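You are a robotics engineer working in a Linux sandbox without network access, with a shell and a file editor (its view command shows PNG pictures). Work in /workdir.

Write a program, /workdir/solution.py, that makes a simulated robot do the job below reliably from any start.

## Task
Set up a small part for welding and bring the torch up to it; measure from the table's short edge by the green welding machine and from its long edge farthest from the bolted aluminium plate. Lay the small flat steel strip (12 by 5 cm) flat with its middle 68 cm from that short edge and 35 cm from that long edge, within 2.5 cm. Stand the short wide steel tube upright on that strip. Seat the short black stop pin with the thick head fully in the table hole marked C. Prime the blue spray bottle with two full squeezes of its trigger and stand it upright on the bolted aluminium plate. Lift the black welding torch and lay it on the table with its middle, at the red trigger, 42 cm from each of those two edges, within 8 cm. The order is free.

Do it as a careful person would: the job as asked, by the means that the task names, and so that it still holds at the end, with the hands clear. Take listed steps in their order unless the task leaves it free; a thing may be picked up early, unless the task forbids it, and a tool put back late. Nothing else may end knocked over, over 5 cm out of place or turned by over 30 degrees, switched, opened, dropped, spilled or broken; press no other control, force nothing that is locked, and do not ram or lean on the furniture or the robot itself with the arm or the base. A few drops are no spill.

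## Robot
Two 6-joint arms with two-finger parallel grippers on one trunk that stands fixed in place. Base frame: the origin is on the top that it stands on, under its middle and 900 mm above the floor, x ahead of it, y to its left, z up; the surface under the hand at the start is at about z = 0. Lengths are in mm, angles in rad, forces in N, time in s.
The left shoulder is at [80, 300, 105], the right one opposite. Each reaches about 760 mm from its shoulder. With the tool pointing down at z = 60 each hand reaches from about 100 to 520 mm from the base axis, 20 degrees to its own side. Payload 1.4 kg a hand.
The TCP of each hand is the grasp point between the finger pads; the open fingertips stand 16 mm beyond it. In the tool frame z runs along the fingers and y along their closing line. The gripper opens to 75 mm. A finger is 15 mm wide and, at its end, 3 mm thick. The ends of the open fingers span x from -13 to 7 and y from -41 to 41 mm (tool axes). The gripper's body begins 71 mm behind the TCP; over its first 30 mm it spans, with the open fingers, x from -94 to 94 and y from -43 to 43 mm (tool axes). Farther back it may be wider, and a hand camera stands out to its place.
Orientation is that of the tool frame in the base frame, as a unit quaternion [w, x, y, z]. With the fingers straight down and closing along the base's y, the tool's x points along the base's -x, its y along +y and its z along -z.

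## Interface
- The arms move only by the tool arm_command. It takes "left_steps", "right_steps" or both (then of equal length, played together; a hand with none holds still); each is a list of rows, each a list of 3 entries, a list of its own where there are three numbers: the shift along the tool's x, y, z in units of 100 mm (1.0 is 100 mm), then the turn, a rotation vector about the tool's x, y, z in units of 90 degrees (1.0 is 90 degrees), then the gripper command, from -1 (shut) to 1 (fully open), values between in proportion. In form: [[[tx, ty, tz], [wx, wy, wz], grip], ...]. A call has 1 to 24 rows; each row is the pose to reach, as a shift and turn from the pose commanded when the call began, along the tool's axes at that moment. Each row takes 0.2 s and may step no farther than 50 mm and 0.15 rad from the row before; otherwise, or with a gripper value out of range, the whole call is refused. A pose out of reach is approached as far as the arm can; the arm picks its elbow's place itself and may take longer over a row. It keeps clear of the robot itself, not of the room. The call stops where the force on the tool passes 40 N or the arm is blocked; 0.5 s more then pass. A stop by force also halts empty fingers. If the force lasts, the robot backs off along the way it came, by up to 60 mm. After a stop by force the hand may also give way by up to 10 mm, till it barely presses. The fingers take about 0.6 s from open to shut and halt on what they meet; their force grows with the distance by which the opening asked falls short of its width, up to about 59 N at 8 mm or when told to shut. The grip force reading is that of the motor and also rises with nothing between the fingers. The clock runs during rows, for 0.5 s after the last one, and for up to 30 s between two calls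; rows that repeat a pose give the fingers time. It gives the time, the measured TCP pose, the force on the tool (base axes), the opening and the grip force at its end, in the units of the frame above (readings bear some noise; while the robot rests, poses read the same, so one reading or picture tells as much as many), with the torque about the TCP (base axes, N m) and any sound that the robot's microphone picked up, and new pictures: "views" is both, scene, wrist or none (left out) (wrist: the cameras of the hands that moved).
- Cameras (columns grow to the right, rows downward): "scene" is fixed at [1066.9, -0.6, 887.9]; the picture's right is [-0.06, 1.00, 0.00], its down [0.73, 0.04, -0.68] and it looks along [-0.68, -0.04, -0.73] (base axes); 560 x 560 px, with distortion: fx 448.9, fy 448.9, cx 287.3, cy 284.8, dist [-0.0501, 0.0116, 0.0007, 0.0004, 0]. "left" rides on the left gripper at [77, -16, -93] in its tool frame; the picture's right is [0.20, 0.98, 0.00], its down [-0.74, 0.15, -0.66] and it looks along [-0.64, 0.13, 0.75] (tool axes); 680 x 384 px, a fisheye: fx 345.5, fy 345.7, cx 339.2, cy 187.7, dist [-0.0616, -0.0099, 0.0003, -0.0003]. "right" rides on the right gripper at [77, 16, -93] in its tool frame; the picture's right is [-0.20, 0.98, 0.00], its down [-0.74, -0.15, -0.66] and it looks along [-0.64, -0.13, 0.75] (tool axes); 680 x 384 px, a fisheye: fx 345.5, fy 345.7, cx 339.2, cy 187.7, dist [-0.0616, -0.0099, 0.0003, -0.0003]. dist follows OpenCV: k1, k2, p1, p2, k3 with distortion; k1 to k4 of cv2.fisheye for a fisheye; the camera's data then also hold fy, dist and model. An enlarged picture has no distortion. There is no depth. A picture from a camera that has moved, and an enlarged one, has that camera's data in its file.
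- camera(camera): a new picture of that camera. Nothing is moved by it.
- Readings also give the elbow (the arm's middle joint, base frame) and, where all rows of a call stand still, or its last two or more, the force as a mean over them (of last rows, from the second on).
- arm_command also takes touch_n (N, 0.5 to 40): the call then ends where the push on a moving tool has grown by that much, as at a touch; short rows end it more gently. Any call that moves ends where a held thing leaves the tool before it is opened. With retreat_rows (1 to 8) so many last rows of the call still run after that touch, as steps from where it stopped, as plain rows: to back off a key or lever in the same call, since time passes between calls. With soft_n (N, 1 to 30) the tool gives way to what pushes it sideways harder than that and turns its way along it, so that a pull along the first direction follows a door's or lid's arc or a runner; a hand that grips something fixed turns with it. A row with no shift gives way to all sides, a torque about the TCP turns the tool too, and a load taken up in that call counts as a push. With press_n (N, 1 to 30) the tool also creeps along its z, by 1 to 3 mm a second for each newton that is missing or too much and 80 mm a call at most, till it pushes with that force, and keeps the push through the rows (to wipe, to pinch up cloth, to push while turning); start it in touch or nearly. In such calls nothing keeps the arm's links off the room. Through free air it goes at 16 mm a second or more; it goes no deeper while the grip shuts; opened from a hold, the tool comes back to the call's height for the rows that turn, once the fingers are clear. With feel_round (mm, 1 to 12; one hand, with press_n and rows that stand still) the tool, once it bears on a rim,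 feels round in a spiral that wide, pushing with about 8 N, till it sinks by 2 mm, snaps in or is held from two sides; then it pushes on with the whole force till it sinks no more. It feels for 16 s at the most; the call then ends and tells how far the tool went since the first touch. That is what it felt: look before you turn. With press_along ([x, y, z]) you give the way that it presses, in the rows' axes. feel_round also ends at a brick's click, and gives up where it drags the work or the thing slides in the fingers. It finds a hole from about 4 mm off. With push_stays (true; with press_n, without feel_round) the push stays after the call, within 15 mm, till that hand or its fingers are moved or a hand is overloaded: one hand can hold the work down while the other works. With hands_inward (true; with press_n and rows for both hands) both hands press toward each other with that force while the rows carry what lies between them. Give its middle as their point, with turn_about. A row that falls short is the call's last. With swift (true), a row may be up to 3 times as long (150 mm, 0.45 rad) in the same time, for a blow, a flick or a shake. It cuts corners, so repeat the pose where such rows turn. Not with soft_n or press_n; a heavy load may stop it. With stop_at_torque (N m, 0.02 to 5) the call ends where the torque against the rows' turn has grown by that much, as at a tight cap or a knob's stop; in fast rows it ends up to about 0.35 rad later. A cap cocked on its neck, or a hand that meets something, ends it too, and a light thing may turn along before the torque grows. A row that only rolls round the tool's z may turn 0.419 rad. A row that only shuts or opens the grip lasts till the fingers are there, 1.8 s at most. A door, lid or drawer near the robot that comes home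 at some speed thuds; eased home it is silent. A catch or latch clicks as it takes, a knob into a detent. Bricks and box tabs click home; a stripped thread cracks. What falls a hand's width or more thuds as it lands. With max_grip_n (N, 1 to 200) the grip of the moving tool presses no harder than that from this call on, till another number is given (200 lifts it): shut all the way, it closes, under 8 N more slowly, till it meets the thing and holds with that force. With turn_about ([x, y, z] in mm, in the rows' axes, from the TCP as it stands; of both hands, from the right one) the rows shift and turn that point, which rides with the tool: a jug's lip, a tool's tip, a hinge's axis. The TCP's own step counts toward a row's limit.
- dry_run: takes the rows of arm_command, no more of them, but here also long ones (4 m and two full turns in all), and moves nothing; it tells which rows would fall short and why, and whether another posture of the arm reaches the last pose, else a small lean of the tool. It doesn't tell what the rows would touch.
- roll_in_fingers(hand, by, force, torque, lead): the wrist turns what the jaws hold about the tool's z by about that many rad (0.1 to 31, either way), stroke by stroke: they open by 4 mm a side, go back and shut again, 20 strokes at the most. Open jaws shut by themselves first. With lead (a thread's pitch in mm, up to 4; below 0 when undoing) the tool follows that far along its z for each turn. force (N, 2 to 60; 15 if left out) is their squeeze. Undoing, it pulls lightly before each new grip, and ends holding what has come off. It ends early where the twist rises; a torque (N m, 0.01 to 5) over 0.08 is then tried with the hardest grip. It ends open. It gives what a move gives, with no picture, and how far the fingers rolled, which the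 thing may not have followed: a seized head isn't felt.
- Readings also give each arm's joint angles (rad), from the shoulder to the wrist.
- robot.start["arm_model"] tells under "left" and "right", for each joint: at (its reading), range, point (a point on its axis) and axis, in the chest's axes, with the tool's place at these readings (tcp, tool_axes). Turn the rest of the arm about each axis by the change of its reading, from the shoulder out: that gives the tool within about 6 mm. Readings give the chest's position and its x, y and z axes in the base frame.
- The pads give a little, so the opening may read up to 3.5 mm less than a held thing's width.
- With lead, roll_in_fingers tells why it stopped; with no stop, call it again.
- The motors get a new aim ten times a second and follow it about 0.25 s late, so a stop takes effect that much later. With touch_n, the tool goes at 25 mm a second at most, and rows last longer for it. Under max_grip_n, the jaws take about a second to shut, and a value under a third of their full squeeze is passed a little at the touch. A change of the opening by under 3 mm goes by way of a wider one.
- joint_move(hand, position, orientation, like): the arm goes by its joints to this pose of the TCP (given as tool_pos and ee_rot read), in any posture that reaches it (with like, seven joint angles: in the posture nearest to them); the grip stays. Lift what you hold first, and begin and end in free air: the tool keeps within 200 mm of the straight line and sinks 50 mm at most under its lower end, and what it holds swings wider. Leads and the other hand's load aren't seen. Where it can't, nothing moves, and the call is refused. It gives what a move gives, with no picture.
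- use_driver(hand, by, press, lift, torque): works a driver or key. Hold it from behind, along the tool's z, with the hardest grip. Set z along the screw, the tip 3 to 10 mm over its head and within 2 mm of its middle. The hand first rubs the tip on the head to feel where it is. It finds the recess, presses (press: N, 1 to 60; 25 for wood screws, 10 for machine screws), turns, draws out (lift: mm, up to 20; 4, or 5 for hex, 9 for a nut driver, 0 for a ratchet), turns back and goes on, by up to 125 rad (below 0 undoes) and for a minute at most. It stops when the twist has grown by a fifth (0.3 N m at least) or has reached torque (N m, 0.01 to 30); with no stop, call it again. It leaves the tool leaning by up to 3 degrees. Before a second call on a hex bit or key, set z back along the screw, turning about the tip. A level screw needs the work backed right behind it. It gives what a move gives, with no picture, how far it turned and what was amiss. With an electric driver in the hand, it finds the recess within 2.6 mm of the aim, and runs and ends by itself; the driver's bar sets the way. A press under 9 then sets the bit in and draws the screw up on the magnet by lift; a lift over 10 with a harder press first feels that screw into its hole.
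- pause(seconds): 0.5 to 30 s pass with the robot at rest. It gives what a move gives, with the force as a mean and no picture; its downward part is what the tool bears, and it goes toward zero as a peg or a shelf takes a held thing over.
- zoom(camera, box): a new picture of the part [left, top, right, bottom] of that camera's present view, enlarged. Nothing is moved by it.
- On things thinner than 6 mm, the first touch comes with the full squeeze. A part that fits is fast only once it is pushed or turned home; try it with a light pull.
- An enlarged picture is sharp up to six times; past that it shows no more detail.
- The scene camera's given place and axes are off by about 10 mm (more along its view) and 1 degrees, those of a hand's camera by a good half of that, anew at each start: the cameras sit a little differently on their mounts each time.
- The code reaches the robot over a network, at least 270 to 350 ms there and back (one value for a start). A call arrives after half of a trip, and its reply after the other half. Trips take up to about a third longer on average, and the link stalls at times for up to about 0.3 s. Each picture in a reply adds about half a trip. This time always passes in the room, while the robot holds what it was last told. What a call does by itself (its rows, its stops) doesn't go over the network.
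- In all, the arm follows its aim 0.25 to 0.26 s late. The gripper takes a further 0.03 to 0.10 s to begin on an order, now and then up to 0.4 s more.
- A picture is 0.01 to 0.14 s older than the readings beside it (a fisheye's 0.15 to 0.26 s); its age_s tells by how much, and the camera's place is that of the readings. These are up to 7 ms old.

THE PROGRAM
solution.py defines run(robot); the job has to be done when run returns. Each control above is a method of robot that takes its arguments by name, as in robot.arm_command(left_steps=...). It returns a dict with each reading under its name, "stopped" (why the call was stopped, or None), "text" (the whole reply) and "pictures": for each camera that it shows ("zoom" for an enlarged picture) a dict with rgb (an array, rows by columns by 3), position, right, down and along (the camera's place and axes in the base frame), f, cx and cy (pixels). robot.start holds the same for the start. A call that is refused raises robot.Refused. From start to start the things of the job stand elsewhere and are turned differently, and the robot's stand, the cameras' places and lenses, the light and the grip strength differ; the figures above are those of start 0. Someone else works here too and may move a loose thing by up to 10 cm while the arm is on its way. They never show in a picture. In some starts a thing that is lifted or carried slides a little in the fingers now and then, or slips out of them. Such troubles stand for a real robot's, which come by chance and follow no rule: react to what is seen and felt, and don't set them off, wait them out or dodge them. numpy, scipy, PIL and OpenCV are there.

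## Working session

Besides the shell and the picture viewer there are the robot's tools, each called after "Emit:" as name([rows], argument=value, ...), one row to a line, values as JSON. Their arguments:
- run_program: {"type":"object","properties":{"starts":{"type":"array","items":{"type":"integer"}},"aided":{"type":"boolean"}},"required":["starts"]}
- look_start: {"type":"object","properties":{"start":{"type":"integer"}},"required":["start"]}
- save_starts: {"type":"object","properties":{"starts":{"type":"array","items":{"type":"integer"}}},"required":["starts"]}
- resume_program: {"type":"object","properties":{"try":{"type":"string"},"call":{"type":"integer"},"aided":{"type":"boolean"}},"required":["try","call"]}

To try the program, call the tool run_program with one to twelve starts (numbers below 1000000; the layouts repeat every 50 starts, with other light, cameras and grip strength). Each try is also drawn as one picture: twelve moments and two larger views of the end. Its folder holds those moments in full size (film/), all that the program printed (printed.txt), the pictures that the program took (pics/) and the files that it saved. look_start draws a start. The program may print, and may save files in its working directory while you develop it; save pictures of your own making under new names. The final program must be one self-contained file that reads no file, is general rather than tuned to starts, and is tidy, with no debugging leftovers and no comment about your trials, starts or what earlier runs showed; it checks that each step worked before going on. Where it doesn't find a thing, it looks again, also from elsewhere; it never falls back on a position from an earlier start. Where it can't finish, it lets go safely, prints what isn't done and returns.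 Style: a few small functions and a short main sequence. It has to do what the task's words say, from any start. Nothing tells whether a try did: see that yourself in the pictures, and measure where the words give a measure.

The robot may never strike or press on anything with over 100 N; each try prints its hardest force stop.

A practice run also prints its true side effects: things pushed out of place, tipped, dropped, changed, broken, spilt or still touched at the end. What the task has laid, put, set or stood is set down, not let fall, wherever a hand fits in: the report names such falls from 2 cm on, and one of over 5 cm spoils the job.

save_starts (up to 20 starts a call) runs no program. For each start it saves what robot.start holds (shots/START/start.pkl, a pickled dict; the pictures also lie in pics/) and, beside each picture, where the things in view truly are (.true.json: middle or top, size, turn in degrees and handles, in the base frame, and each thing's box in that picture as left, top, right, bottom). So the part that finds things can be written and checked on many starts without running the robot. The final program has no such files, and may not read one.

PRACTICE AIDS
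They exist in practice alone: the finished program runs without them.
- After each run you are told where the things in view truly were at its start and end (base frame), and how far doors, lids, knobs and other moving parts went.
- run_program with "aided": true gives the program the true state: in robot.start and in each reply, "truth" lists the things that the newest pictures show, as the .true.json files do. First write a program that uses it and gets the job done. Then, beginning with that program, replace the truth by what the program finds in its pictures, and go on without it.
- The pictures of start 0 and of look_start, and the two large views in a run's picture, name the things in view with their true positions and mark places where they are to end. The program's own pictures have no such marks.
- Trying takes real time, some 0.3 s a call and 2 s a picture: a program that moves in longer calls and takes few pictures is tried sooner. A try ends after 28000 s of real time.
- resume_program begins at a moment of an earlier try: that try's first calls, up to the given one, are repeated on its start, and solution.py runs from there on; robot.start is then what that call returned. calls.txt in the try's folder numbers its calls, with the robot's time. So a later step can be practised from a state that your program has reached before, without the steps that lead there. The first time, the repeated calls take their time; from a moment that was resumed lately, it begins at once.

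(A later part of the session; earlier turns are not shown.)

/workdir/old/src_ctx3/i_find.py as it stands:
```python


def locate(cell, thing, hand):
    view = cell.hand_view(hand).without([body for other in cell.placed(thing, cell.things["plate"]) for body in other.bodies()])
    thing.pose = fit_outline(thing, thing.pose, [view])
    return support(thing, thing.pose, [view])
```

```bash
cd /workdir && cat src/e_see.py src/e_table.py src/f_hand.py
```

```text
# ---------------------------------------------------------------- finding things in pictures

ON_TABLE = np.diag([15, 15, 0, 0, 0, 0.15])[[0, 1, 5]]


def seen_from(eye, points):
    """A flat projection that suits these points, and the indices of their outline in it."""
    ahead = unit(points.mean(0) - eye)
    across = unit(np.cross(ahead, (0.31, 0.57, 0.76)))
    basis = np.c_[across, np.cross(ahead, across)]

    def flatten(others):
        return 100 * (others - eye) @ basis / np.maximum((others - eye) @ ahead, 1)[:, None]

    return flatten, ConvexHull(flatten(points)).vertices


def outline(view, thing, frame):
    """Points on the thing's outline and marks (its own axes), the way the line runs there, and their colour cues."""
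    eye = carry(inv(frame), view.pose[:3, 3])
    marks = [(points, cue) for points, cue in thing.marks
             if unit(eye - points.mean(0)) @ unit(points.mean(0) - thing.middle) > 0.2]
    shapes = [(points, cue, *seen_from(eye, points)) for points, cue in thing.parts + marks]
    found, solid = [], len(thing.parts)
    for k, (points, cue, _, order) in enumerate(shapes):
        sides = np.roll(points[order], -1, 0) - points[order]
        ends = np.cumsum(length(sides))
        steps = np.arange(1.0, ends[-1], np.clip(ends[-1] / 70, 2, 5))
        side = np.searchsorted(ends, steps)
        spots = points[order][side] + sides[side] - unit(sides[side]) * (ends[side] - steps)[:, None]
        shown = carry(frame, spots)[:, 2] > -3
        for others, _, flatten, corners in shapes[:k] + shapes[k + 1:solid] if k < solid else ():
            polygon = flatten(others[corners]).astype(np.float32)
            shown &= np.array([cv2.pointPolygonTest(polygon, spot, True) < -0.3 for spot in flatten(spots).tolist()])
        found.append(np.c_[spots, unit(sides[side]), np.tile(cue, (len(spots), 1))][shown])
    return np.split(np.concatenate(found), 3, axis=1)


def edge_normals(view, points, ways):
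    """Pixels of outline points and the outward normals there."""
    pixels = view.project(points)
    along = unit(view.project(points + 0.1 * ways) - pixels)
    return pixels, np.c_[along[:, 1], -along[:, 0]]


def contrast(steps, cues):
    """The size of steps in colour, each by its cue."""
    return np.where(cues.any(-1), (steps * cues).sum(-1), length(steps) * 0.58)


def nearest_edges(image, pixels, normals, cues, reach):
    """For each outline pixel: how far out the best edge lies, and its strength (NaN where it is hidden)."""
    steps = np.linspace(-reach, reach, 2 * int(2 * reach) + 1)
    spots = pixels[:, None] + normals[:, None] * steps[:, None]
    strength = contrast(sample(image, spots - normals[:, None]) - sample(image, spots + normals[:, None]), cues[:, None])
    weighted = np.nan_to_num(strength) * np.exp(-0.5 * (steps / reach) ** 2)
    best = np.clip(weighted.argmax(1), 1, len(steps) - 2)
    rows = np.arange(len(best))
    before, peak, after = (np.nan_to_num(strength[rows, best + k]) for k in (-1, 0, 1))
    fraction = np.clip(0.5 * (before - after) / np.minimum(before + after - 2 * peak, -1e-6), -1, 1)
    return steps[best] + fraction * (steps[1] - steps[0]), np.where(np.isnan(strength).any(1), np.nan, peak)


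def trace(view, thing, frame, reach):
    """The outline's points with the edges found within reach (mm) of them: pixels, normals, weights, and how they fit."""
    points, ways, cues = outline(view, thing, frame)
    placed = carry(frame, points)
    pixels, normals = edge_normals(view, placed, ways @ frame[:3, :3].T)
    scale = view.scale(carry(frame, thing.middle))
    span = max(reach * scale, 2)
    offsets, strengths = nearest_edges(view.log, pixels, normals, cues, span)
    shown = np.isfinite(strengths) & view.shows(pixels + span * normals, placed) & view.shows(pixels - span * normals, placed)
    weights = np.clip((strengths - 0.03) / 0.12, 0, 1)
    fits = weights * np.exp(-0.5 * offsets ** 2 / (0.5 + (1.15 * scale) ** 2))
    return [column[shown] for column in (points, pixels + normals * offsets[:, None], normals, weights, fits)]


def fit_outline(thing, frame, views, free=None, pivot=None, reaches=(8, 5, 3, 2)):
    """Move the frame until the thing's outline lies on edges in the views.

    It moves on the table, or by the free nudges (each as large as is likely) of a pivot that it hangs on.
    """
    if free is None:
        free = ON_TABLE if thing.period or frame[2, 2] < 0.9 else ON_TABLE[:2]
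    pivot = frame if pivot is None else pivot
    hold, amounts = inv(pivot) @ frame, np.zeros(len(free))
    for reach in reaches:
        traces = [trace(view, thing, frame, reach) for view in views]

        def misses(trial):
            moved = nudged(pivot, trial @ free) @ hold
            return np.concatenate([np.nan_to_num(((view.project(carry(moved, points)) - edges) * normals).sum(1)) * weights
                                   for view, (points, edges, normals, weights, _) in zip(views, traces)] + [trial])

        amounts = least_squares(misses, amounts, loss="cauchy", f_scale=reach / 2, max_nfev=12).x
        frame = nudged(pivot, amounts @ free) @ hold
    return frame


def support(thing, frame, views):
    """The share of the thing's visible outline that lies on an edge of its colour."""
    fits = np.concatenate([trace(view, thing, frame, 3)[-1] for view in views])
    return fits.sum() / (len(fits) + 8)


def slid(thing, frame, views):
    """The frame shifted on the table to the few spots nearby where the thing's outline has the most contrast."""
    shifts = at_height(2.0 * (np.moveaxis(np.indices((27, 27)), 0, -1) - 13), 0)
    score = np.zeros((27, 27))
    for view in views:
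        points, ways, cues = (column[::2] for column in outline(view, thing, frame))
        placed = carry(frame, points)
        across = edge_normals(view, placed, ways @ frame[:3, :3].T)[1] * 1.5 * view.scale(carry(frame, thing.middle))
        placed = placed + shifts[..., None, :]
        pixels = view.project(placed)
        strength = contrast(sample(view.log, pixels - across) - sample(view.log, pixels + across), cues)
        score += np.nansum((np.clip(strength / 0.2, 0, 1) - 0.3) * view.shows(pixels, placed), -1)
    peaks = score == ndimage.maximum_filter(score, 7)
    return list(pose(shifts[peaks][np.argsort(-score[peaks])[:3]]) @ frame)


def likely_places(thing, views, low, high, rests, count):
    """Poses within a rectangle of the table at which the thing's colours show in the views."""
    step = 4.0 if thing.radius > 30 else 2.0
    border = int((thing.radius + 70) / step)
    layers = {}

    def shifted(view, cue, point):
        key = id(view), tuple(cue), round(point[2] / 5)
        if key not in layers:
            image = np.clip(view.log @ cue - view.table_colour @ cue, -0.4, 1.5)
            layers[key] = view.top_view(image, low - border * step, high + border * step, step, 5 * key[2])
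        i, j = np.clip(np.round(point[:2] / step).astype(int), 1 - border, border - 1)
        return layers[key][border + i:i - border, border + j:j - border]

    found = []
    for rest in rests:
        period = thing.period if rest[2, 2] > 0.9 else 2 * np.pi
        for yaw in np.arange(0, max(period, 0.1), np.pi / 18 if thing.radius > 50 else np.pi / 9):
            frame = upright(0, 0, 0, yaw) @ rest
            score = np.mean([probe_score(shifted, views, frame, *probe) for probe in thing.probes], 0)
            for cell in peaks_of(score, 0.05, 7):
                found.append((score[tuple(cell.round().astype(int))], upright(*(low + cell * step)) @ frame))
    chosen = []
    for _, frame in sorted(found, key=lambda entry: -entry[0]):
        if len(chosen) < count and all(differs(thing, frame, other) > 14 for other in chosen):
            chosen.append(frame)
    return chosen


def probe_score(shifted, views, frame, cue, points, around=None):
    """Map of how much more the colour cue shows at these points than at others; if none are named, round about them."""
    points = carry(frame, points)
    if around is None:
        around = at_height(points[(points[:, :2] @ circle(1, 12).T).argmax(0), :2] + circle(20, 12), 0)
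    else:
        around = carry(frame, around)
    inside, outside = (np.array([[shifted(view, cue, point) for point in group] for view in views]) for group in (points, around))
    level = np.sort(np.nan_to_num(outside, nan=0.1), 1)[:, [int(0.6 * len(around))]]
    return np.nansum(inside - level, (0, 1)) / np.maximum(np.isfinite(inside).sum((0, 1)), 0.7 * len(points) * np.sqrt(len(views)))


def differs(thing, one, other):
    """How far (mm) the thing's surface lies apart in two poses."""
    return thing.distance(carry(one, thing.points), other).max()


def finger_outline(opening):
    """Points along the outlines of both fingers, and the way that the outline runs there."""
    sides = np.diff(FINGER_OUTLINE, axis=0)
    points = (FINGER_OUTLINE[:-1, None] + sides[:, None] * np.linspace(0.1, 0.9, 4)[:, None]).reshape(-1, 3)
    points, ways = points + (0, opening / 2, 0), unit(np.repeat(sides, 4, 0))
    return np.r_[points, points * (1, -1, 1)], np.r_[-ways, ways * (1, -1, 1)]


def fit_mount(views, told):
    """The camera's true pose on the hand, from the outlines of the open fingers in its pictures."""
    lens = copy(views[0])
    image = np.mean([view.log for view in views], 0)
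    points, ways = finger_outline(WIDE_OPEN - 0.9)
    lens.pose = told
    _, normals = edge_normals(lens, points, ways)
    shifts = np.array(list(product(np.arange(-24, 24.1, 1.5), repeat=3)))
    pixels = lens.project(points[::3] - shifts[:, None])
    grey = image.mean(2)
    darker = sample(grey, pixels + 3 * normals[::3]) - sample(grey, pixels - 3 * normals[::3])
    change = np.r_[shifts[np.clip(np.nan_to_num(darker), -0.3, 0.4).sum(1).argmax()], 0, 0, 0]
    spread = np.array([7, 7, 7, 0.006, 0.006, 0.006])
    for reach in (5, 3, 2, 2):
        lens.pose = nudged(told, change)
        pixels, normals = edge_normals(lens, points, ways)
        offsets, strengths = nearest_edges(image, pixels, normals, np.tile(DARK, (len(points), 1)), reach)

        def misses(trial):
            lens.pose = nudged(told, trial)
            return np.r_[(((lens.project(points) - pixels) * normals).sum(1) - offsets) * (strengths > 0.06), trial / spread]

        change = least_squares(misses, change, loss="soft_l1", x_scale=spread).x
    return nudged(told, change)


# ---------------------------------------------------------------- the table, its plate and its marked hole

TABLE_HOLES = (18, 24)


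def grid_points(low, counts):
    return at_height(np.moveaxis(np.indices(counts), 0, -1) * PITCH + low[:2], 0)


def find_table(view, nodes):
    """The places of all the table's holes, and which of them were seen."""
    grid = grid_points(np.full(2, -40 * PITCH), (81, 81))
    seen = length(grid[..., None, :] - nodes).min(-1) < 1
    score = np.where(seen, 1, -0.1 * view.shows(view.project(grid), grid))
    sums = sliding_window_view(score, TABLE_HOLES).sum((2, 3))
    i, j = np.unravel_index(sums.argmax(), sums.shape)
    window = np.s_[i:i + TABLE_HOLES[0], j:j + TABLE_HOLES[1]]
    return grid[window], seen[window]


def find_plate(plate, views, holes, seen):
    """The plate is bolted square over a patch of holes; gives the pose at which its outline shows best."""
    hidden = sliding_window_view(seen, (5, 5)).sum((2, 3)) <= 2
    frames = [pose(middle) for middle in holes[2:-2, 2:-2][hidden]]
    return max(frames, key=lambda frame: support(plate, frame, views), default=None)


def likeness(patch, pattern, where):
    """Correlation of a patch with a pattern, after any even change of light across it is taken out."""
    where = where & np.isfinite(patch)
    if where.sum() < 150:
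        return 0.0
    light = np.c_[np.argwhere(where), np.ones(where.sum())]
    both = np.c_[patch[where], pattern[where]]
    one, other = unit((both - light @ np.linalg.lstsq(light, both, rcond=None)[0]).T)
    return one @ other


def marked_c(view, hole):
    """How well the view shows a painted ring round this hole with a letter C beside it."""
    x, y = np.mgrid[-36:37, -36:37]
    patch = view.top_view(view.log.mean(2), hole[:2] - 36, hole[:2] + 36.5)
    radius, letter_radius = np.hypot(x, y), np.hypot((x + 23.5) / 1.1, y)
    ring = likeness(patch, np.exp(-0.5 * (radius - 12.4) ** 2), abs(radius - 13) < 3)
    if abs(ring) < 0.45:
        return 0.0
    closed = np.clip(2.4 - abs(letter_radius - 6.3), 0, 1)
    letter, field = closed * np.clip(abs(x + 23.5) + np.where(y < 0, -2, 1), 0, 1), (abs(x + 24) < 10) & (abs(y) < 11)
    scores = [[likeness(np.sign(ring) * np.rot90(patch, k), shape, field) for shape in (letter, closed)] for k in range(4)]
    return max(as_c * (as_c > as_o) for as_c, as_o in scores)


# ---------------------------------------------------------------- one arm

class Failed(Exception):
    """A step did not work out."""


# How far an arm may differ from its readings: its foot, its joints' zeros, their sag, its camera's seat.
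ARM_SPREADS = np.r_[[18] * 3, [0.05] * 6, [0.008] * 6, [0.5] * 3, [0.006] * 3]
# Where a hand looks from: its place from the arm's foot (y outward), heading and lean.
# The first is for the room beyond the table's end, and it rests at the last.
LOOKOUTS = [(120, 130, 200, 1.2, 0.5), (135, -50, 145, -1.0, 0.15), (205, -120, 180, -0.5, 0.6), (165, 20, 145, 0.0, 0.1)]


class Hand:
    """An arm with its gripper and camera. It learns its own errors from each picture that it registers."""

    def __init__(self, robot, name, origin):
        self.robot, self.name, self.side = robot, name, 1 if name == "left" else -1
        self.foot = origin + FOOT * (1, self.side, 1)
        self.lookouts = [tools_at([self.foot + (x, y * self.side, z)], [heading * self.side], [lean])[0]
                         for x, y, z, heading, lean in LOOKOUTS]
        self.errors, self.sightings, self.open_views = np.zeros(len(ARM_SPREADS)), [], []
        self.asked, self.resting = WIDE_OPEN, False
        self.load = self.grip = self.hold = None
        self.note(robot.start)
        view = View(robot.start["pictures"][name])
        self.told_mount = self.mount = inv(self.read) @ view.told
        self.learn(view)

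    def note(self, reply):
        self.read = pose(reply[self.name + "_tool_pos"],
                         Rotation.from_quat(np.roll(reply[self.name + "_ee_rot"], -1)).as_matrix())
        self.joints = joints_for(pose(-FOOT * (1, self.side, 1)) @ self.read)
        self.opening = reply[self.name + "_opening"]

    def holds(self):
        return self.load is not None and self.opening > self.grip.width - 8

    def held(self):
        """The pose of the load."""
        return self.tool() @ self.hold

    def true_links(self, joints, errors):
        bent = joints + errors[3:9] + errors[9:15] * gravity_torques(links(joints))
        return pose(self.foot + errors[:3]) @ links(bent)

    def tool(self):
        """The true pose of the tool."""
        return self.true_links(self.joints, self.errors)[5]

    def joints_at(self, tools):
        """What the joints read when the tool truly is at these poses."""
        bent = joints_for(pose(-self.foot - self.errors[:3]) @ tools)
        return bent - self.errors[3:9] - self.errors[9:15] * gravity_torques(links(bent))

    def eased(self, tools):
        """The poses, leaned a little outward where the wrist can't bend far enough for them."""
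        for _ in range(2):
            joints = self.joints_at(tools)
            lean = np.clip(joints[..., 3] + 0.03 - JOINT_HIGH[3], 0, 0.2) / 1.3
            axis = turn(joints[..., :1] * JOINT_AXES[0]) @ JOINT_AXES[3]
            tools = nudged(tools, np.concatenate([0 * axis, -lean[..., None] * axis], -1))
        return tools

    def learn(self, view):
        """Give the view its true pose, from the holes where they show, and improve the arm's model by it."""
        if self.opening > WIDE_OPEN - 1 and len(self.open_views) < 8:
            self.open_views.append(view)
            self.mount = fit_mount(self.open_views, self.told_mount)
        view.pose = self.tool() @ nudged(self.mount, self.errors[15:])
        if len(register(view, *((3, 20) if len(self.sightings) > 3 else (7.5, 55)))):
            self.sightings.append((self.joints, view.pose, 6 * view.doubt))
            self.calibrate()
            view.pose = self.tool() @ nudged(self.mount, self.errors[15:])
        return view

    def calibrate(self):
        """Fit the arm's errors to the sightings, above all to the latest and to those from postures like the present one."""
        joints, cameras, doubts = (np.array(column) for column in zip(*self.sightings))
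        age = np.arange(len(joints), 0, -1)
        noise = ((1 + 10 * length(joints - self.joints)) * age ** 0.3)[:, None] * np.repeat([0.2, 0.0008], 3)
        weights = inv(np.linalg.cholesky(doubts + np.eye(6) * noise[:, None] ** 2))

        def misses(amounts):
            errors = amounts * ARM_SPREADS
            expected = self.true_links(joints, errors)[:, 5] @ nudged(self.mount, errors[15:])
            return np.r_[(weights @ gap(expected, cameras)[..., None]).ravel(), amounts]

        self.errors = least_squares(misses, self.errors / ARM_SPREADS, loss="soft_l1", f_scale=2).x * ARM_SPREADS

    def look(self):
        return self.learn(View(self.robot.camera(camera=self.name)["pictures"][self.name]))

    def rows(self, tools):
        """The argument of a call that leads through these true poses."""
        steps = inv(links(self.joints)[5]) @ links(self.joints_at(self.eased(tools)))[:, 5]
        grip = 2 * self.asked / WIDE_OPEN - 1
        return {self.name + "_steps": [[(step[:3, 3] / 100).tolist(), (turn_of(step[:3, :3]) * 2 / np.pi).tolist(), grip]
                                       for step in steps]}

    def reaches(self, tools):
        """Whether the robot, which keeps clear of itself, would go through these poses once it has got to the first."""
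        text = self.robot.dry_run(**self.rows(np.r_[tools[:1], tools]))["text"]
        return "fall short" not in text or "fall short: row 1 (" in text

    def play(self, tools, **options):
        """Send one call through these true poses, and tell why it stopped early, if it did."""
        reply = self.robot.arm_command(**self.rows(tools), **options)
        self.note(reply)
        self.resting = False
        return reply["stopped"] or any("out of reach" in key for key in reply)

    def move(self, goal, pace=30.0, **options):
        """Go straight to a pose, by up to pace (mm) a row, easing in and out."""
        while True:
            change = gap(self.tool(), goal)
            rows = int(1.6 * max(length(change[:3]), 300 * length(change[3:])) / pace) + 1
            shares = (1 - np.cos(np.linspace(0, np.pi, rows + 1)[1:25])) / 2
            stopped = self.play(between(self.tool(), goal, shares), **options)
            if stopped or rows <= 24:
                return stopped

    def settle(self, goal, within=1.0):
        """Correct for the joints' give until the tool stands at the pose."""
        for _ in range(4):
            change = gap(self.tool(), self.eased(goal))
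            if max(length(change[:3]), 100 * length(change[3:])) < within:
                return
            if self.move(goal):
                raise Failed(f"the {self.name} hand can't get to where it should")

    def set_grip(self, opening, force=200, shift=None):
        """Move the fingers, with at most this force; the tool may shift meanwhile."""
        self.asked = float(np.clip(opening, 0, WIDE_OPEN))
        self.play(self.tool()[None] if shift is None else np.array([pose(shift) @ self.tool()] * 4), max_grip_n=force)

    def press(self, force, rows):
        """Creep down until the tool pushes with this force."""
        tool = self.tool()
        self.play(np.array([tool] * rows), press_n=force, press_along=(-tool[2, :3]).tolist())

    def balls(self):
        """Balls that fill the whole arm as it stands."""
        frames = self.true_links(self.joints, self.errors)
        hand, (arm, radii) = hand_balls(self.side, self.opening), arm_balls(frames)
        upper = np.linspace(frames[0, :3, 3], frames[1, :3, 3], 5)
        centres = np.r_[carry(frames[5], hand[:, :3]), arm, upper, at_height(upper[:1], 40)]
        return centres, np.r_[hand[:, 3], radii, [52] * 6]

    def bodies(self):
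        """Convex sets of points that cover the arm, for leaving it out of pictures."""
        centres, radii = self.balls()
        ball = unit(np.array([way for way in product((-1, 0, 1), repeat=3) if any(way)], float))
        arm = [centre + 1.25 * radius * ball for centre, radius in zip(centres, radii) if radius > 12]
        return arm + self.fingers() + [self.foot + FOOT_PLATE * list(product((-1, 1), (-1, 1), (0, 1)))]

    def fingers(self):
        return [carry(self.tool(), finger) for finger in fingers(self.opening, 1.5)]
```

```bash
cd /workdir && cat src/g_cell.py src/h_plan.py src/i_find.py
```

```text
# ---------------------------------------------------------------- the cell and its cameras

# The two far corners of the table, from its middle, hold other tools; the arms keep out of them.
NO_GO = [block(-5, 460, 220, 0, 260) + (0, 505, 0),
         block(105, 460, 250, 0, 135) - (0, 485, 0), block(160, 460, 140, 0, 260) - (0, 540, 0)]


class Cell:
    """The robot's hands, the scene camera and what is known of the table."""

    def __init__(self, robot):
        self.robot, self.things = robot, make_things()
        self.scene = View(robot.start["pictures"]["scene"])
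        nodes = register(self.scene, most_shift=60)
        self.holes, self.seen = find_table(self.scene, nodes)
        shift, ahead = gap(self.scene.told, self.scene.pose)[:3], self.scene.pose[:3, 2]
        self.origin = shift - ahead * shift[2] / ahead[2]
        self.hands = [Hand(robot, name, self.origin) for name in ("right", "left")]
        self.no_go = Thing("the corners where other tools are kept", [(box, ANY) for box in NO_GO])
        self.no_go.pose = pose(self.holes.mean((0, 1)))
        self.hole_c, self.welder_side, self.squeezes = None, None, 0
        self.random = np.random.default_rng(0)

    def measurable(self):
        """Whether the landmarks that the job is measured from have been found."""
        return self.welder_side is not None and self.things["plate"].pose is not None

    def other(self, hand):
        return self.hands[hand is self.hands[0]]

    def placed(self, *spared):
        """The things whose places are known and that no hand holds."""
        spared += tuple(hand.load for hand in self.hands)
        return [thing for thing in self.things.values() if thing.pose is not None and thing not in spared]

    def scene_view(self, centre, half):
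        """An enlarged picture from the scene camera of what lies within half (mm) of a point."""
        size = half * self.scene.focus[0] / self.scene.local(centre)[2]
        box = np.r_[self.scene.project(centre) - size, self.scene.project(centre) + size]
        box = np.clip(box, 0, np.tile(self.scene.log.shape[1::-1], 2)).round().astype(int)
        view = View(self.robot.zoom(camera="scene", box=box.tolist())["pictures"]["zoom"])
        view.pose = self.scene.pose
        return view.without(self.hands[0].bodies() + self.hands[1].bodies())

    def hand_view(self, hand):
        view = hand.look()
        return view.without(hand.fingers() + self.other(hand).bodies())


# ---------------------------------------------------------------- planning

BACK, NEAR, LIFT, HOVER, ROOM = 66.0, 38.0, 40.0, 30.0, 20.0
WRIST_GIVE = 0.3


def margins(cell, hand, tools, opening, spared=(), under_way=False):
    """How far (mm) the arm keeps from things, from the robot and from the joints' ends at each pose.

    Under way, its load and the table count too.
    """
    room, tools = joint_room(hand.joints_at(tools), WRIST_GIVE), hand.eased(tools)
    frames = hand.true_links(hand.joints_at(tools), hand.errors)
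    balls = hand_balls(hand.side, opening)
    if hand.load and under_way:
        balls = np.r_[balls, np.pad(carry(hand.hold, hand.load.skin), ((0, 0), (0, 1)))]
    own, (arm, arm_radii) = carry(tools, balls[:, :3]), arm_balls(frames)
    centres, radii = np.concatenate([own, arm], -2), np.r_[balls[:, 3], arm_radii]
    gaps = [thing.distance(centres) for thing in cell.placed(*spared) + [cell.no_go]]
    gaps.append(to_segment(centres, cell.origin, cell.origin + (0, 0, 900)) - 45)
    heights = (centres[..., 2] - radii).min(-1)
    limits = [(np.min(gaps, 0) - radii).min(-1), room,
              heights - 15 if under_way else np.where(heights > -0.5, ROOM, heights)]
    shoulder, elbow = frames[..., 0, :3, 3], frames[..., 1, :3, 3]
    for start, end in ((shoulder, elbow), (shoulder, at_height(shoulder, 0))):
        limits.append((to_segment(own, start, end) - balls[:, 3]).min(-1) - 40)
    limits.append((length(np.maximum(abs(own - hand.foot) - FOOT_PLATE, 0)) - balls[:, 3]).min(-1) - 15)
    others, other_radii = cell.other(hand).balls()
    big, others, other_radii = radii > 14, others[other_radii > 14], other_radii[other_radii > 14]
    apart = length(centres[..., big, None, :] - others) - radii[big, None] - other_radii
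    return np.min(limits + [apart.min((-1, -2)) - 30], 0)


def way_through(start, stops):
    """Poses close together along straight legs."""
    legs = zip([start, *stops], stops)
    return np.concatenate([between(a, b, np.linspace(0, 1, 2 + int(extent(a, b) / 18))) for a, b in legs])


def extent(start, end):
    """How far the parts of a hand move between two poses."""
    change = gap(start, end)
    return length(change[..., :3]) + 120 * length(change[..., 3:])


def route(cell, hand, goal):
    """Stops on a short way to the goal that keeps clear of everything."""
    start, random = hand.tool(), cell.random
    tilt = 0 if hand.load else 0.35

    def clear(tools):
        return margins(cell, hand, tools, hand.opening, under_way=True)

    def stops_near(share):
        changes = random.normal(size=(250, 6)) * (60, 60, 45, tilt, tilt, 0.5) * random.uniform(0.2, 2, (250, 1))
        stops = nudged(between(start, goal, [share]), changes + (0, 0, 25, 0, 0, 0))
        return stops[clear(stops) > ROOM]

    def ways():
        yield [goal]
        detours = [[stop, goal] for stop in stops_near(0.5)]
        detours += [[one, two, goal] for one, two in zip(stops_near(0.1), stops_near(0.9))]
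        yield from sorted(detours, key=lambda way: extent(np.array([start, *way[:-1]]), np.array(way)).sum())

    best, ends = (-np.inf, None), clear(np.array([start, goal]))
    for _ in range(4):
        for way in ways():
            tools = way_through(start, way)
            needed = np.minimum(ends[0] + extent(start, tools) / 6, ends[1] + extent(tools, goal) / 6).clip(None, ROOM + 1) - 1
            margin = clear(tools)
            if (margin >= needed).all():
                return way
            best = max(best, ((margin - np.minimum(needed, 6)).min(), way), key=first)
        if best[0] >= 0:
            return best[1]
    raise Failed(f"no free way for the {hand.name} hand")


def leave_corner(cell, hand):
    """A hand that stands right beside the other tools first moves straight inward."""
    (centres, radii), inward = hand.balls(), pose((0, -60 * hand.side, 0)) @ hand.tool()
    if (cell.no_go.distance(centres) < radii).any() and margins(cell, hand, inward[None], hand.opening)[0] > 0:
        hand.move(inward, 15)


def travel(cell, hand, goal):
    leave_corner(cell, hand)
    for stop in route(cell, hand, goal):
        if hand.move(stop, 25 if hand.load else 40):
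            raise Failed(f"the {hand.name} hand was stopped on its way")


def vantage(cell, hand, lookout, stray):
    """A pose with room for the hand near the lookout, another one each time; None if there is none."""
    spreads = np.linspace(stray, 2.5, 60)[:, None] * (20, 20, 8, 0, 0, 0.2)
    tools = nudged(lookout, cell.random.normal(size=spreads.shape) * spreads)
    return next(iter(tools[margins(cell, hand, tools, hand.opening, under_way=True) > 12]), None)


def visit(cell, hand, lookout, stray=0.3):
    """Go to a lookout; tells whether there was room."""
    tool = vantage(cell, hand, lookout, stray)
    if tool is not None:
        travel(cell, hand, tool)
    return tool is not None


def rest(cell, *hands):
    for hand in hands or cell.hands:
        hand.resting = hand.resting or visit(cell, hand, hand.lookouts[-1])


def worth(cell, hand, tools, opening, spared=(), room=ROOM):
    """How good these poses are to come up to, work in and rise from: roomy, with the joints far from their ends."""
    balls, slack = hand_balls(hand.side, opening), joint_room(hand.joints_at(tools))
    usable = (slack > 7) & ((carry(tools, balls[:, :3])[..., 2] - balls[:, 3]).min(-1) > -0.5)
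    margin, tools = np.zeros(len(tools)), tools[usable]
    if len(tools):
        near = [margins(cell, hand, backed(tools, back), opening, spared) for back in np.linspace(0, BACK, 4)]
        margin[usable] = np.min(near + [joint_room(hand.joints_at(raised(tools, LIFT)), WRIST_GIVE)], 0)
    margin = np.minimum(margin, np.minimum(room, ROOM))
    return np.where(margin > 3, margin + np.minimum(slack - 70, 0) / 10, -np.inf)


def room_at(cell, thing, ends):
    """How far the thing would be from the others, but for those that it rests on, in each of these poses."""
    points = carry(ends, thing.skin)
    others = [other for other in cell.placed(thing) if other.top() > points[..., 2].min() + 1]
    return np.min([other.distance(points).min(-1) for other in others] + [np.full(len(ends), 999)], 0)


def end_worths(cell, hand, thing, tool, opening, ends, room):
    """How well each of the ends, with this room round it, suits a hand that holds the thing with this tool pose on it."""
    return worth(cell, hand, ends @ tool, opening, (thing,), room - 4) - extent(thing.pose @ tool, ends @ tool) / 100


def choose_grip(cell, thing, ends):
    """The hand, the grip and the tool pose on the thing with the most room for moving it to one of the ends, or None."""
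    options, best, room = [], (-np.inf, None), room_at(cell, thing, ends)
    for hand, grip in product(cell.hands, thing.grips):
        picks = thing.pose @ grip.skew @ grip.tools
        merit = worth(cell, hand, picks, grip.opening) - extent(hand.tool(), picks) / 100
        merit -= grip.cost + 3 * thing.tried[hand, grip.opening]
        options += [(merit[k], hand, grip, grip.tools[k]) for k in np.nonzero(np.isfinite(merit))[0]]
    for merit, hand, grip, tool in sorted(options, key=first, reverse=True):
        if merit + ROOM > best[0]:
            total = merit + end_worths(cell, hand, thing, tool, grip.opening, ends, room).max()
            pick = thing.pose @ grip.skew @ tool
            if total > best[0] and hand.reaches(np.array([backed(pick, back) for back in (BACK, NEAR, -3)])):
                best = total, (hand, grip, tool)
    return best[1]


# ---------------------------------------------------------------- keeping track of the things

SURE, LEAST = 0.6, 0.45
# What the hands can reach, from the robot's origin: as a rectangle, and as squares (middle, half size) to enlarge.
WORK_AREA = np.array([(110, -480), (560, 330)])
OVERVIEW = [((320, -220, 50), 230), ((340, 130, 20), 210), ((590, -30, 30), 240)]
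TALL, LOW = ("bottle", "pendant"), ("torch", "pin", "strip", "tube")


def ground(cell, thing, frame):
    """The height of what lies under the middle of the thing in this pose."""
    below = at_height(carry(frame, thing.middle), 3)[None]
    return max([0.0] + [other.top() for other in cell.placed(thing) if other.flat and other.distance(below)[0] < 0])


def unhidden(cell, thing, views):
    bodies = [body for other in cell.placed(thing) if not other.flat for body in other.bodies()]
    return [view.without(bodies) for view in views]


def best_match(cell, thing, views, guesses):
    """The support and the pose of the best fit from these guesses that doesn't lie within a larger thing."""
    larger, best = [other for other in cell.placed(thing) if other.radius > 75 and not other.flat], (0.0, None)
    for guess in guesses:
        frame = fit_outline(thing, raised(guess, ground(cell, thing, guess)), views, reaches=(8 + 6 * (thing.radius > 150), 8, 5, 3, 2))
        if thing.radius > 75 or all(other.distance(carry(frame, thing.skin)).min() > -5 for other in larger):
            best = max(best, (support(thing, frame, views), frame), key=first)
    return best


def search(cell, thing, views, area, rests):
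    """The support and the pose of the best match for the thing within a rectangle."""
    guesses = likely_places(thing, views, *area, rests, 8)
    best = best_match(cell, thing, views, guesses)
    if best[0] < SURE + 0.1:
        nearby = [frame for guess in guesses[:3] for frame in slid(thing, guess, views)]
        best = max(best, best_match(cell, thing, views, nearby), key=first)
    return best


def spot(cell, thing, views, everywhere=False):
    """Find the thing in the views: where it was, else round about, standing or toppled. Tells whether it was found."""
    views, best = unhidden(cell, thing, views), (0.0, None)
    for known in (thing.pose, thing.left_at):
        if known is not None and best[0] < SURE:
            frame = fit_outline(thing, known, views)
            best = max(best, (support(thing, frame, views) + 0.05, frame), key=first)
    corners = [] if thing.pose is None else [thing.place()[:2] - 190, thing.place()[:2] + 190]
    if everywhere or thing.pose is None:
        corners += list(cell.origin[:2] + WORK_AREA)
    for rests in (thing.rests[:1], thing.rests[1:]):
        if rests and best[0] < SURE:
            best = max(best, search(cell, thing, views, (np.min(corners, 0), np.max(corners, 0)), rests), key=first)
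    if best[0] >= LEAST:
        thing.pose = best[1]
    return best[0] >= LEAST


def take_bearing(cell, thing, hand, near, far):
    """A level hand's camera sees no holes: the thing, as the scene camera places it, tells where the hand is."""
    spot(cell, thing, [far])
    seen = fit_outline(thing, thing.pose, [near], 5 * np.eye(6)[:3])
    found = support(thing, seen, [near]) > SURE
    hand.errors[:3] += found * gap(seen, thing.pose)[:3]
    return found


def locate(cell, thing, hand):
    """Look at the thing from the hand and from the scene camera; gives how far it is from where it was thought to be."""
    expected, level = thing.pose, hand.tool()[2, 2] > -0.22
    views = [cell.hand_view(hand), cell.scene_view(thing.place(), thing.radius + 110)]
    if not (level and take_bearing(cell, thing, hand, *views) or spot(cell, thing, views)):
        raise Failed(f"the {thing.name} is not where it was")
    return differs(thing, expected, thing.pose)


def fit_held(thing, tool, hold, views):
    """The pose of a load on the tool: about as it was taken, unless it clearly has slid or swung in the fingers."""
    in_tool_axes = np.kron(np.eye(2), tool[:3, :3].T)

    def fitted(change, free):
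        pivot = nudged(tool, change @ in_tool_axes)
        frame = fit_outline(thing, pivot @ hold, views, np.diag(free) @ in_tool_axes, pivot, (5, 3, 2, 2))
        return support(thing, frame, views), inv(tool) @ frame

    still = fitted(np.zeros(6), (2, 1.5, 0.02, 1e-4, 1e-4, 0.02))
    slides = [fitted((x, 0, z, 0, swing, 0), (3, 1.5, 3, 1e-3, 0.08, 0.02))
              for x, z, swing in product((0, 8, -8), (0, 8), (0, 0.2, -0.2)) if still[0] < SURE + 0.15]
    return max([(still[0] + 0.12, still[1]), (LEAST, hold)] + slides, key=first)[1]


def locate_held(cell, hand):
    """See how the load sits in the fingers now; gives the pictures."""
    thing = hand.load
    if not hand.holds():
        raise Failed(f"the {thing.name} slipped out")
    views = [cell.hand_view(hand), cell.scene_view(carry(hand.held(), thing.middle), thing.radius + 70)]
    hand.hold = fit_held(thing, hand.tool(), hand.hold, unhidden(cell, thing, views))
    return [view.without([carry(hand.held(), points) for points in thing.solids]) for view in views]


def find_hole_c(cell, views):
    """The big hole within reach that is marked C, or None while the mark doesn't show."""
    holes = cell.holes[np.round(cell.holes.sum(2) / PITCH) % 2 == 0]
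    holes = holes[(np.clip(holes[:, :2], *(cell.origin[:2] + WORK_AREA)) == holes[:, :2]).all(1)]
    scores = [max(marked_c(view, hole) for view in views) for hole in holes]
    return holes[np.argmax(scores)] if max(scores) > 0.7 else None


def green_share(view):
    """The share of the picture that is green against its own whites."""
    colours = cv2.GaussianBlur(view.log, (0, 0), 2)[view.cover == view.cover.max()]
    white = np.median(colours[colours.sum(1) >= np.percentile(colours.sum(1), 75)], 0)
    red, green, blue = (colours - white).T
    return np.mean((green > red + 0.02) & (green > blue + 0.05) & (colours.mean(1) > np.log(40)))


def find_welder(cell):
    """The side (1 is left) on which the green machine stands beyond the table, or None if the pictures don't tell."""
    green = {}
    for hand in cell.hands:
        if visit(cell, hand, hand.lookouts[0]):
            green[hand.side] = green_share(*unhidden(cell, None, [cell.hand_view(hand)]))
        rest(cell, hand)
    return next((side for side in green if green[side] > 0.002 + 3 * green.get(-side, 0)), None)


def look_over(cell, stray):
    """Look over the table from the scene camera and from both hands, and find what is on it."""
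    things = cell.things
    for _ in range(1 if all(hand.resting for hand in cell.hands) else 2):
        views = [cell.scene_view(cell.origin + middle, half) for middle, half in OVERVIEW]
        views += [cell.hand_view(hand) for hand in cell.hands]
        for name in TALL:
            spot(cell, things[name], views, True)
        rest(cell)
    for hand in cell.hands:
        views += [cell.hand_view(hand) for lookout in hand.lookouts[1:-1] if visit(cell, hand, lookout, stray)]
        rest(cell, hand)
    if things["plate"].pose is None:
        things["plate"].pose = find_plate(things["plate"], unhidden(cell, things["plate"], views), cell.holes, cell.seen)
    for name in TALL + LOW:
        if not spot(cell, things[name], views, True):
            things[name].pose = None
    if cell.hole_c is None:
        cell.hole_c = find_hole_c(cell, unhidden(cell, things["plate"], views))
    if cell.welder_side is None:
        cell.welder_side = find_welder(cell)


def survey(cell):
    """Look over the table until all is found, each time from farther off the usual lookouts."""
    for stray in (0.3, 1.5, 2.2):
        look_over(cell, stray)
        if cell.measurable() and len(cell.placed()) == len(cell.things):
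            return


def measured(cell, from_short, from_long):
    """The point at these distances from the short edge by the welding machine and the long edge far from the plate."""
    middle, half = cell.holes.mean((0, 1)), np.array(TABLE_HOLES) * PITCH / 2
    sides = np.sign(middle[0] - cell.things["plate"].place()[0]), cell.welder_side
    return middle + (*(sides * (half - (from_long, from_short))), 0)
```

```bash
cd /workdir && cat src/j_handle.py src/k_steps.py src/l_run.py
```

```text
# ---------------------------------------------------------------- handling

STRIP_PLACE, TORCH_PLACE = (680, 350), (420, 420)
TORCH_TRIGGER, TORCH_TAIL = (58, -20, 0), (-230, 0, 0)


def holes_in_view(cell, hand, tool):
    """How many open holes the hand's camera would have near it in its picture from this pose."""
    lens, holes = copy(hand.open_views[0]), cell.holes[cell.seen]
    lens.pose = tool @ hand.mount
    lens = lens.without([carry(tool, finger) for finger in fingers(hand.opening, 1.5)])
    return np.sum(lens.shows(lens.project(holes), holes) & (length(lens.local(holes)) < 3 * lens.pose[2, 3]))


def learn_near(cell, hand, goal):
    """A level hand's camera sees no holes: learn the arm's errors near such a goal with the hand rolled on its side."""
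    tools = np.array([raised(backed(goal, back), rise) @ pose(axes=turn((0, 0, roll)))
                      for back, rise, roll in product((30, 70, 120), (40, 0, -40), (-1.75, -1.5, 1.5, 1.75))])
    tools = tools[margins(cell, hand, tools, hand.opening, under_way=True) > 12]
    if goal[2, 2] > -0.6 and len(tools):
        travel(cell, hand, min(tools, key=lambda tool: extent(goal, tool) - 8 * min(holes_in_view(cell, hand, tool), 35)))
        cell.hand_view(hand)


def reach_for(cell, thing, hand, tool, opening):
    """Bring the open fingers round the thing, looking at it on the way; backs out and gives False if it has moved."""
    rest(cell, cell.other(hand))
    learn_near(cell, hand, backed(thing.pose @ tool, BACK))
    travel(cell, hand, backed(thing.pose @ tool, BACK))
    entry = hand.tool()
    for back, leeway in ((NEAR, 12), (0, 8), (0, 5)):
        if locate(cell, thing, hand) > leeway:
            break
        if hand.asked != opening:
            hand.set_grip(opening)
        goal = backed(thing.pose @ tool, back)
        if extent(hand.tool(), goal) > 10 and all(hand.move(backed(goal, 1), touch_n=12) for _ in range(2)):
            break
        hand.settle(goal, 1.3)
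    else:
        return True
    withdraw(hand, entry)
    return False


def withdraw(hand, goal=None):
    hand.move(backed(hand.tool(), BACK) if goal is None else goal, 20)
    hand.set_grip(WIDE_OPEN)


def pick_up(cell, thing, ends):
    """Grip the thing in a way that also suits one of the ends, first making room if need be; gives the hand."""
    for other in cell.placed(thing):
        if thing.flat and thing.distance(at_height(other.place(), 3)[None])[0] < 0:
            move_thing(cell, other, parking(cell, other))
    for _ in range(5):
        choice = choose_grip(cell, thing, ends)
        if choice is None:
            make_room(cell, thing, ends)
            continue
        hand, grip, tool = choice
        thing.tried[hand, grip.opening] += 1
        if reach_for(cell, thing, hand, grip.skew @ tool, grip.opening):
            return take_hold(thing, hand, grip, tool)
    raise Failed(f"no hand got to the {thing.name}")


def take_hold(thing, hand, grip, tool):
    hand.set_grip(0)
    if not -5 < hand.opening - grip.width < 2.5:
        raise Failed(f"the fingers missed the {thing.name}")
    offset = carry(inv(hand.tool()), (thing.pose @ grip.skew @ tool)[:3, 3])
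    hand.load, hand.grip, hand.hold = thing, grip, pose(offset * (1, 0, 1)) @ inv(tool)
    thing.tried.clear()
    return hand


def lift(cell, hand, height=LIFT):
    """Raise the load straight up to this height above what it stood on."""
    bottom = hand.load.bottom(hand.held()) - ground(cell, hand.load, hand.held())
    if bottom < height - 10:
        hand.move(raised(hand.tool(), height - bottom), 15)
        locate_held(cell, hand)
        hand.load.was_lifted = True


def set_down(cell, hand, end):
    hand.settle(raised(end, 7 if hand.tool()[2, 2] < -0.7 else 14) @ inv(hand.hold), 1.5)
    hand.press(7, 10)
    if hand.held()[2, 3] > end[2, 3] + 6:
        raise Failed(f"something is in the way under the {hand.load.name}")


def let_go(hand, end):
    """Open the fingers from a load that rests about in this pose, and draw them back."""
    thing, hand.load = hand.load, None
    thing.pose = thing.left_at = nudged(end, gap(end, hand.held()) * (1, 1, 0, 0, 0, 1))
    hand.set_grip(hand.grip.opening)
    withdraw(hand)


def put_down(cell, hand, ends, lower=set_down):
    """Carry the load to the end that suits its hold best, see that the place is as it was, and leave it there."""
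    thing = hand.load
    lift(cell, hand)
    merits = end_worths(cell, hand, thing, inv(hand.hold), hand.grip.opening, raised(ends, 3), room_at(cell, thing, ends))
    if merits.max() == -np.inf:
        raise Failed(f"the {thing.name} can't be put down as it is held")
    end = ends[merits.argmax()]
    travel(cell, hand, raised(end, HOVER - min(thing.bottom(end), 0)) @ inv(hand.hold))
    views = locate_held(cell, hand)
    for other in cell.placed(cell.things["plate"]):
        if other.distance(end[None, :3, 3])[0] < 30:
            spot(cell, other, views)
    if room_at(cell, thing, end[None])[0] < 2 or abs(ground(cell, thing, end) - max(thing.bottom(end), 0)) > 1:
        raise Failed(f"the place for the {thing.name} has changed")
    lower(cell, hand, end)
    let_go(hand, end)
    locate(cell, thing, hand)


def move_thing(cell, thing, ends, lower=set_down):
    put_down(cell, pick_up(cell, thing, ends), ends, lower)


def spun(place):
    return np.array([upright(*place, yaw) for yaw in ALL_ROUND])


def torch_ends(cell, torch):
    """The torch in its place, swung about its stiff cable, so that the cable lies much as it did and doesn't pull it away."""
    place = measured(cell, *TORCH_PLACE)
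    yaw = bearing(place - carry(torch.pose, TORCH_TAIL)) - bearing(np.subtract(TORCH_TRIGGER, TORCH_TAIL))
    return np.array([upright(*place, yaw + swing) for swing in (0, -0.05, 0.05)]) @ inv(pose(TORCH_TRIGGER))


def parking(cell, thing, rest=np.eye(4)):
    """Poses on free spots of the table near the thing, out of the way of the job."""
    spots = cell.holes.reshape(-1, 3) + (PITCH / 2, PITCH / 2, 0)
    spots = spots[(abs(spots - cell.origin - (290, 0, 0)) < (150, 330, 1)).all(1)]
    for place, clear in ((measured(cell, *STRIP_PLACE), 130), (cell.hole_c, 80)):
        spots = spots if place is None else spots[length(spots - place) > clear]
    torch = cell.things["torch"]
    if thing is not torch and torch.pose is not None:
        spots = spots[torch.distance(spots, torch_ends(cell, torch)[0]) > 30 + thing.radius]
    room = room_at(cell, thing, pose(spots) @ upright(0, 0, 0, yaw_of(thing.pose)))
    costs = length(spots - thing.place()) - 10 * np.minimum(room, 70)
    return np.concatenate([spun(spot)[::2] for spot in spots[np.argsort(costs)[:6]]]) @ rest


def movable_if(cell, thing, ends, changed, frame):
    """Whether a hand could move the thing to one of the ends if the changed thing had this pose (None: were gone)."""
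    frame, changed.pose = changed.pose, frame
    choice = choose_grip(cell, thing, ends)
    changed.pose = frame
    return choice is not None


def make_room(cell, thing, ends):
    """Move aside what keeps the hands from the thing or its place, or else move the thing to where they can do more with it."""
    free = parking(cell, thing)
    loose = [other for other in cell.placed(thing) if other.name in ("tube", "pin", "strip")]
    for other in sorted(loose, key=lambda other: other.radius):
        if movable_if(cell, thing, ends, other, None) and choose_grip(cell, other, parking(cell, other)):
            return move_thing(cell, other, parking(cell, other))
    if not thing.stands() and not choose_grip(cell, thing, free):
        lying = parking(cell, thing, min(thing.rests, key=lambda rest: length(rest[2, :3] - thing.pose[2, :3])))
        free = lying[[movable_if(cell, thing, np.r_[ends, free], thing, frame) for frame in lying]]
    if not len(free) or not choose_grip(cell, thing, free):
        raise Failed(f"no hand can move the {thing.name} from where it is")
    return move_thing(cell, thing, free)


def get_clear(cell, hand):
    """Open the fingers and draw them back as far as that gives more room."""
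    if hand.load:
        frame = hand.held()
        hand.load.pose, hand.load = upright(*frame[:2, 3], ground(cell, hand.load, frame), yaw_of(frame)), None
    if hand.asked == 0:
        hand.set_grip(max(hand.opening + 20, 50))
    tools = np.array([backed(hand.tool(), back) for back in (0, BACK / 2, BACK)])
    withdraw(hand, tools[np.minimum(margins(cell, hand, tools, WIDE_OPEN), ROOM).argmax()])


def make_safe(cell):
    """After a mishap: set down what a hand still holds, and get the fingers clear."""
    for hand in cell.hands:
        with suppress(Failed, cell.robot.Refused):
            if hand.holds():
                put_down(cell, hand, parking(cell, hand.load))
        with suppress(cell.robot.Refused):
            if hand.holds():
                hand.press(5, 24)
            if not hand.resting:
                get_clear(cell, hand)


# ---------------------------------------------------------------- the steps of the job

SQUEEZES = backed(tools_at([(15.5, 0, 157.5)], ACROSS, (1.58, 1.68)), 5)
SQUEEZE_FORCE, TRIGGER_IN = 25, (43, 54.5)
PIN_DEPTH = 22.0
PECKS = np.r_[np.zeros((2, 2)), circle(1.7, 6), circle(3.3, 10)]


def best_squeeze(cell, frame):
    """The worth, the hand and the tool pose of the best way to squeeze the trigger of the bottle in this pose."""
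    tools, bottle = frame @ SQUEEZES, cell.things["bottle"]
    merits = np.array([worth(cell, hand, tools, WIDE_OPEN, (bottle,)) for hand in cell.hands])
    h, k = np.unravel_index(merits.argmax(), merits.shape)
    return merits.max(), cell.hands[h], SQUEEZES[k]


def squeeze(hand, frame):
    """Work the trigger once. The hand follows it and sinks a little, so that the bottle stays seated."""
    hand.set_grip(66)
    hand.set_grip(0, SQUEEZE_FORCE, frame[:3, :3] @ (-6, 0, -4))
    hand.set_grip(0, SQUEEZE_FORCE)
    if not TRIGGER_IN[0] < hand.opening < TRIGGER_IN[1]:
        raise Failed("the fingers missed the trigger")
    hand.set_grip(WIDE_OPEN, SQUEEZE_FORCE, frame[:3, :3] @ (6, 0, 0))


def stand_free(cell, bottle, hand, tool):
    """Follow the bottle's foot with the open fingers until the bottle leans on neither of them."""
    for _ in range(4):
        views = unhidden(cell, bottle, [cell.hand_view(hand), cell.scene_view(bottle.place(), bottle.radius + 60)])
        frame = fit_outline(bottle, bottle.pose, views, np.diag([10, 10, 2, 0.05, 0.05, 0.1]), reaches=(12, 8, 5, 3, 2))
        if support(bottle, frame, views) < LEAST:
            raise Failed("the bottle has got away from the fingers")
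        bottle.pose = upright(*frame[:2, 3], bottle.pose[2, 3], yaw_of(frame))
        hand.settle(bottle.pose @ tool, 1.5)
        if frame[2, 2] > np.cos(0.03):
            return


def seat(cell, hand, end):
    """Try the pin's tip on the hole, and round about it, until it sinks; then press it home."""
    for count, shift in enumerate(PECKS):
        above = pose((*shift, PIN_DEPTH + 5)) @ end
        hand.settle(above @ inv(hand.hold), 0.7)
        if count % 6 < 2:
            locate_held(cell, hand)
            hand.settle(above @ inv(hand.hold), 0.7)
        hand.press(6, 7)
        if hand.held()[2, 3] < -6:
            break
    else:
        raise Failed("the pin did not find its hole")
    hand.press(15, 10)
    if hand.held()[2, 3] > 2.5 - PIN_DEPTH:
        locate_held(cell, hand)
    if hand.held()[2, 3] > 2.5 - PIN_DEPTH:
        raise Failed("the pin did not go home")


def stand_bottle(cell, bottle):
    middle = cell.things["plate"].place()
    ends = spun(at_height(middle + 15 * unit(cell.hands[0].foot - middle), cell.things["plate"].top()))
    merits = np.array([best_squeeze(cell, end)[0] for end in ends])
    move_thing(cell, bottle, ends[merits >= merits.max() - 3])


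def prime_bottle(cell, bottle):
    if not bottle_stands(cell, bottle) or best_squeeze(cell, bottle.pose)[0] < 8:
        stand_bottle(cell, bottle)
        rest(cell)
    for _ in range(3):
        merit, hand, tool = best_squeeze(cell, bottle.pose)
        if merit > 0 and reach_for(cell, bottle, hand, tool, WIDE_OPEN):
            break
    else:
        raise Failed("no hand got to the trigger")
    while cell.squeezes < 2:
        squeeze(hand, bottle.pose)
        cell.squeezes += 1
        stand_free(cell, bottle, hand, tool)
    withdraw(hand)
    locate(cell, bottle, hand)


def lay_strip(cell, strip):
    move_thing(cell, strip, spun(measured(cell, *STRIP_PLACE)))


def stand_tube(cell, tube):
    strip = cell.things["strip"]
    if not strip_lies(cell, strip):
        raise Failed("the strip is not in its place")
    move_thing(cell, tube, spun(at_height(strip.place(), strip.top())))


def seat_pin(cell, pin):
    if cell.hole_c is None:
        survey(cell)
    if cell.hole_c is None or pin.pose is None:
        raise Failed("hole C or the pin is not to be seen")
    move_thing(cell, pin, spun(at_height(cell.hole_c, -PIN_DEPTH)), seat)


def lay_torch(cell, torch):
    ends = torch_ends(cell, torch)
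    hand = pick_up(cell, torch, ends)
    lift(cell, hand, 60)
    put_down(cell, hand, ends)


def bottle_stands(cell, bottle):
    plate = cell.things["plate"]
    return bottle.stands() and abs(bottle.place() - plate.place())[:2].max() < 60


def bottle_primed(cell, _):
    return cell.squeezes >= 2


def strip_lies(cell, strip):
    return strip.stands() and length(strip.pose[:3, 3] - measured(cell, *STRIP_PLACE)) < 14


def tube_stands(cell, tube):
    strip = cell.things["strip"]
    return tube.stands() and strip.stands() and (abs(carry(inv(strip.pose), tube.place())[:2]) < (35, 9)).all()


def pin_seated(cell, pin):
    return pin.stands() and cell.hole_c is not None and length(pin.pose[:3, 3] - at_height(cell.hole_c, -PIN_DEPTH)) < 4


def torch_lies(cell, torch):
    return torch.was_lifted and torch.stands() and length(carry(torch.pose, TORCH_TRIGGER) - measured(cell, *TORCH_PLACE)) < 50


Step = namedtuple("Step", "words thing work done")
STEPS = [Step("stand the bottle on the plate", "bottle", stand_bottle, bottle_stands),
         Step("prime the bottle", "bottle", prime_bottle, bottle_primed),
         Step("lay the strip in its place", "strip", lay_strip, strip_lies),
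         Step("stand the tube on the strip", "tube", stand_tube, tube_stands),
         Step("seat the pin in hole C", "pin", seat_pin, pin_seated),
         Step("lay the torch in its place", "torch", lay_torch, torch_lies)]
MOST_TRIES, MOST_ROUNDS = 6, 14


def is_done(cell, step):
    return cell.measurable() and step.done(cell, cell.things[step.thing])


def carry_out(cell, step):
    thing = cell.things[step.thing]
    if thing.pose is None or not cell.measurable():
        raise Failed(f"the {thing.name} or its place is not to be seen")
    step.work(cell, thing)
    rest(cell)
    if not is_done(cell, step):
        raise Failed(f"the try to {step.words} did not work out")


def run(robot):
    cell, tries = Cell(robot), Counter()
    for _ in range(MOST_ROUNDS):
        try:
            survey(cell)
            steps = [step for step in STEPS if not is_done(cell, step) and tries[step] < MOST_TRIES]
            if not steps:
                break
            for step in sorted(steps, key=lambda step: tries[step] // 3):
                tries[step] += 1
                carry_out(cell, step)
        except (Failed, robot.Refused) as trouble:
            print("Looking again:", trouble)
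            make_safe(cell)
    for step in STEPS:
        print("Done:" if is_done(cell, step) else "NOT done:", step.words)
```

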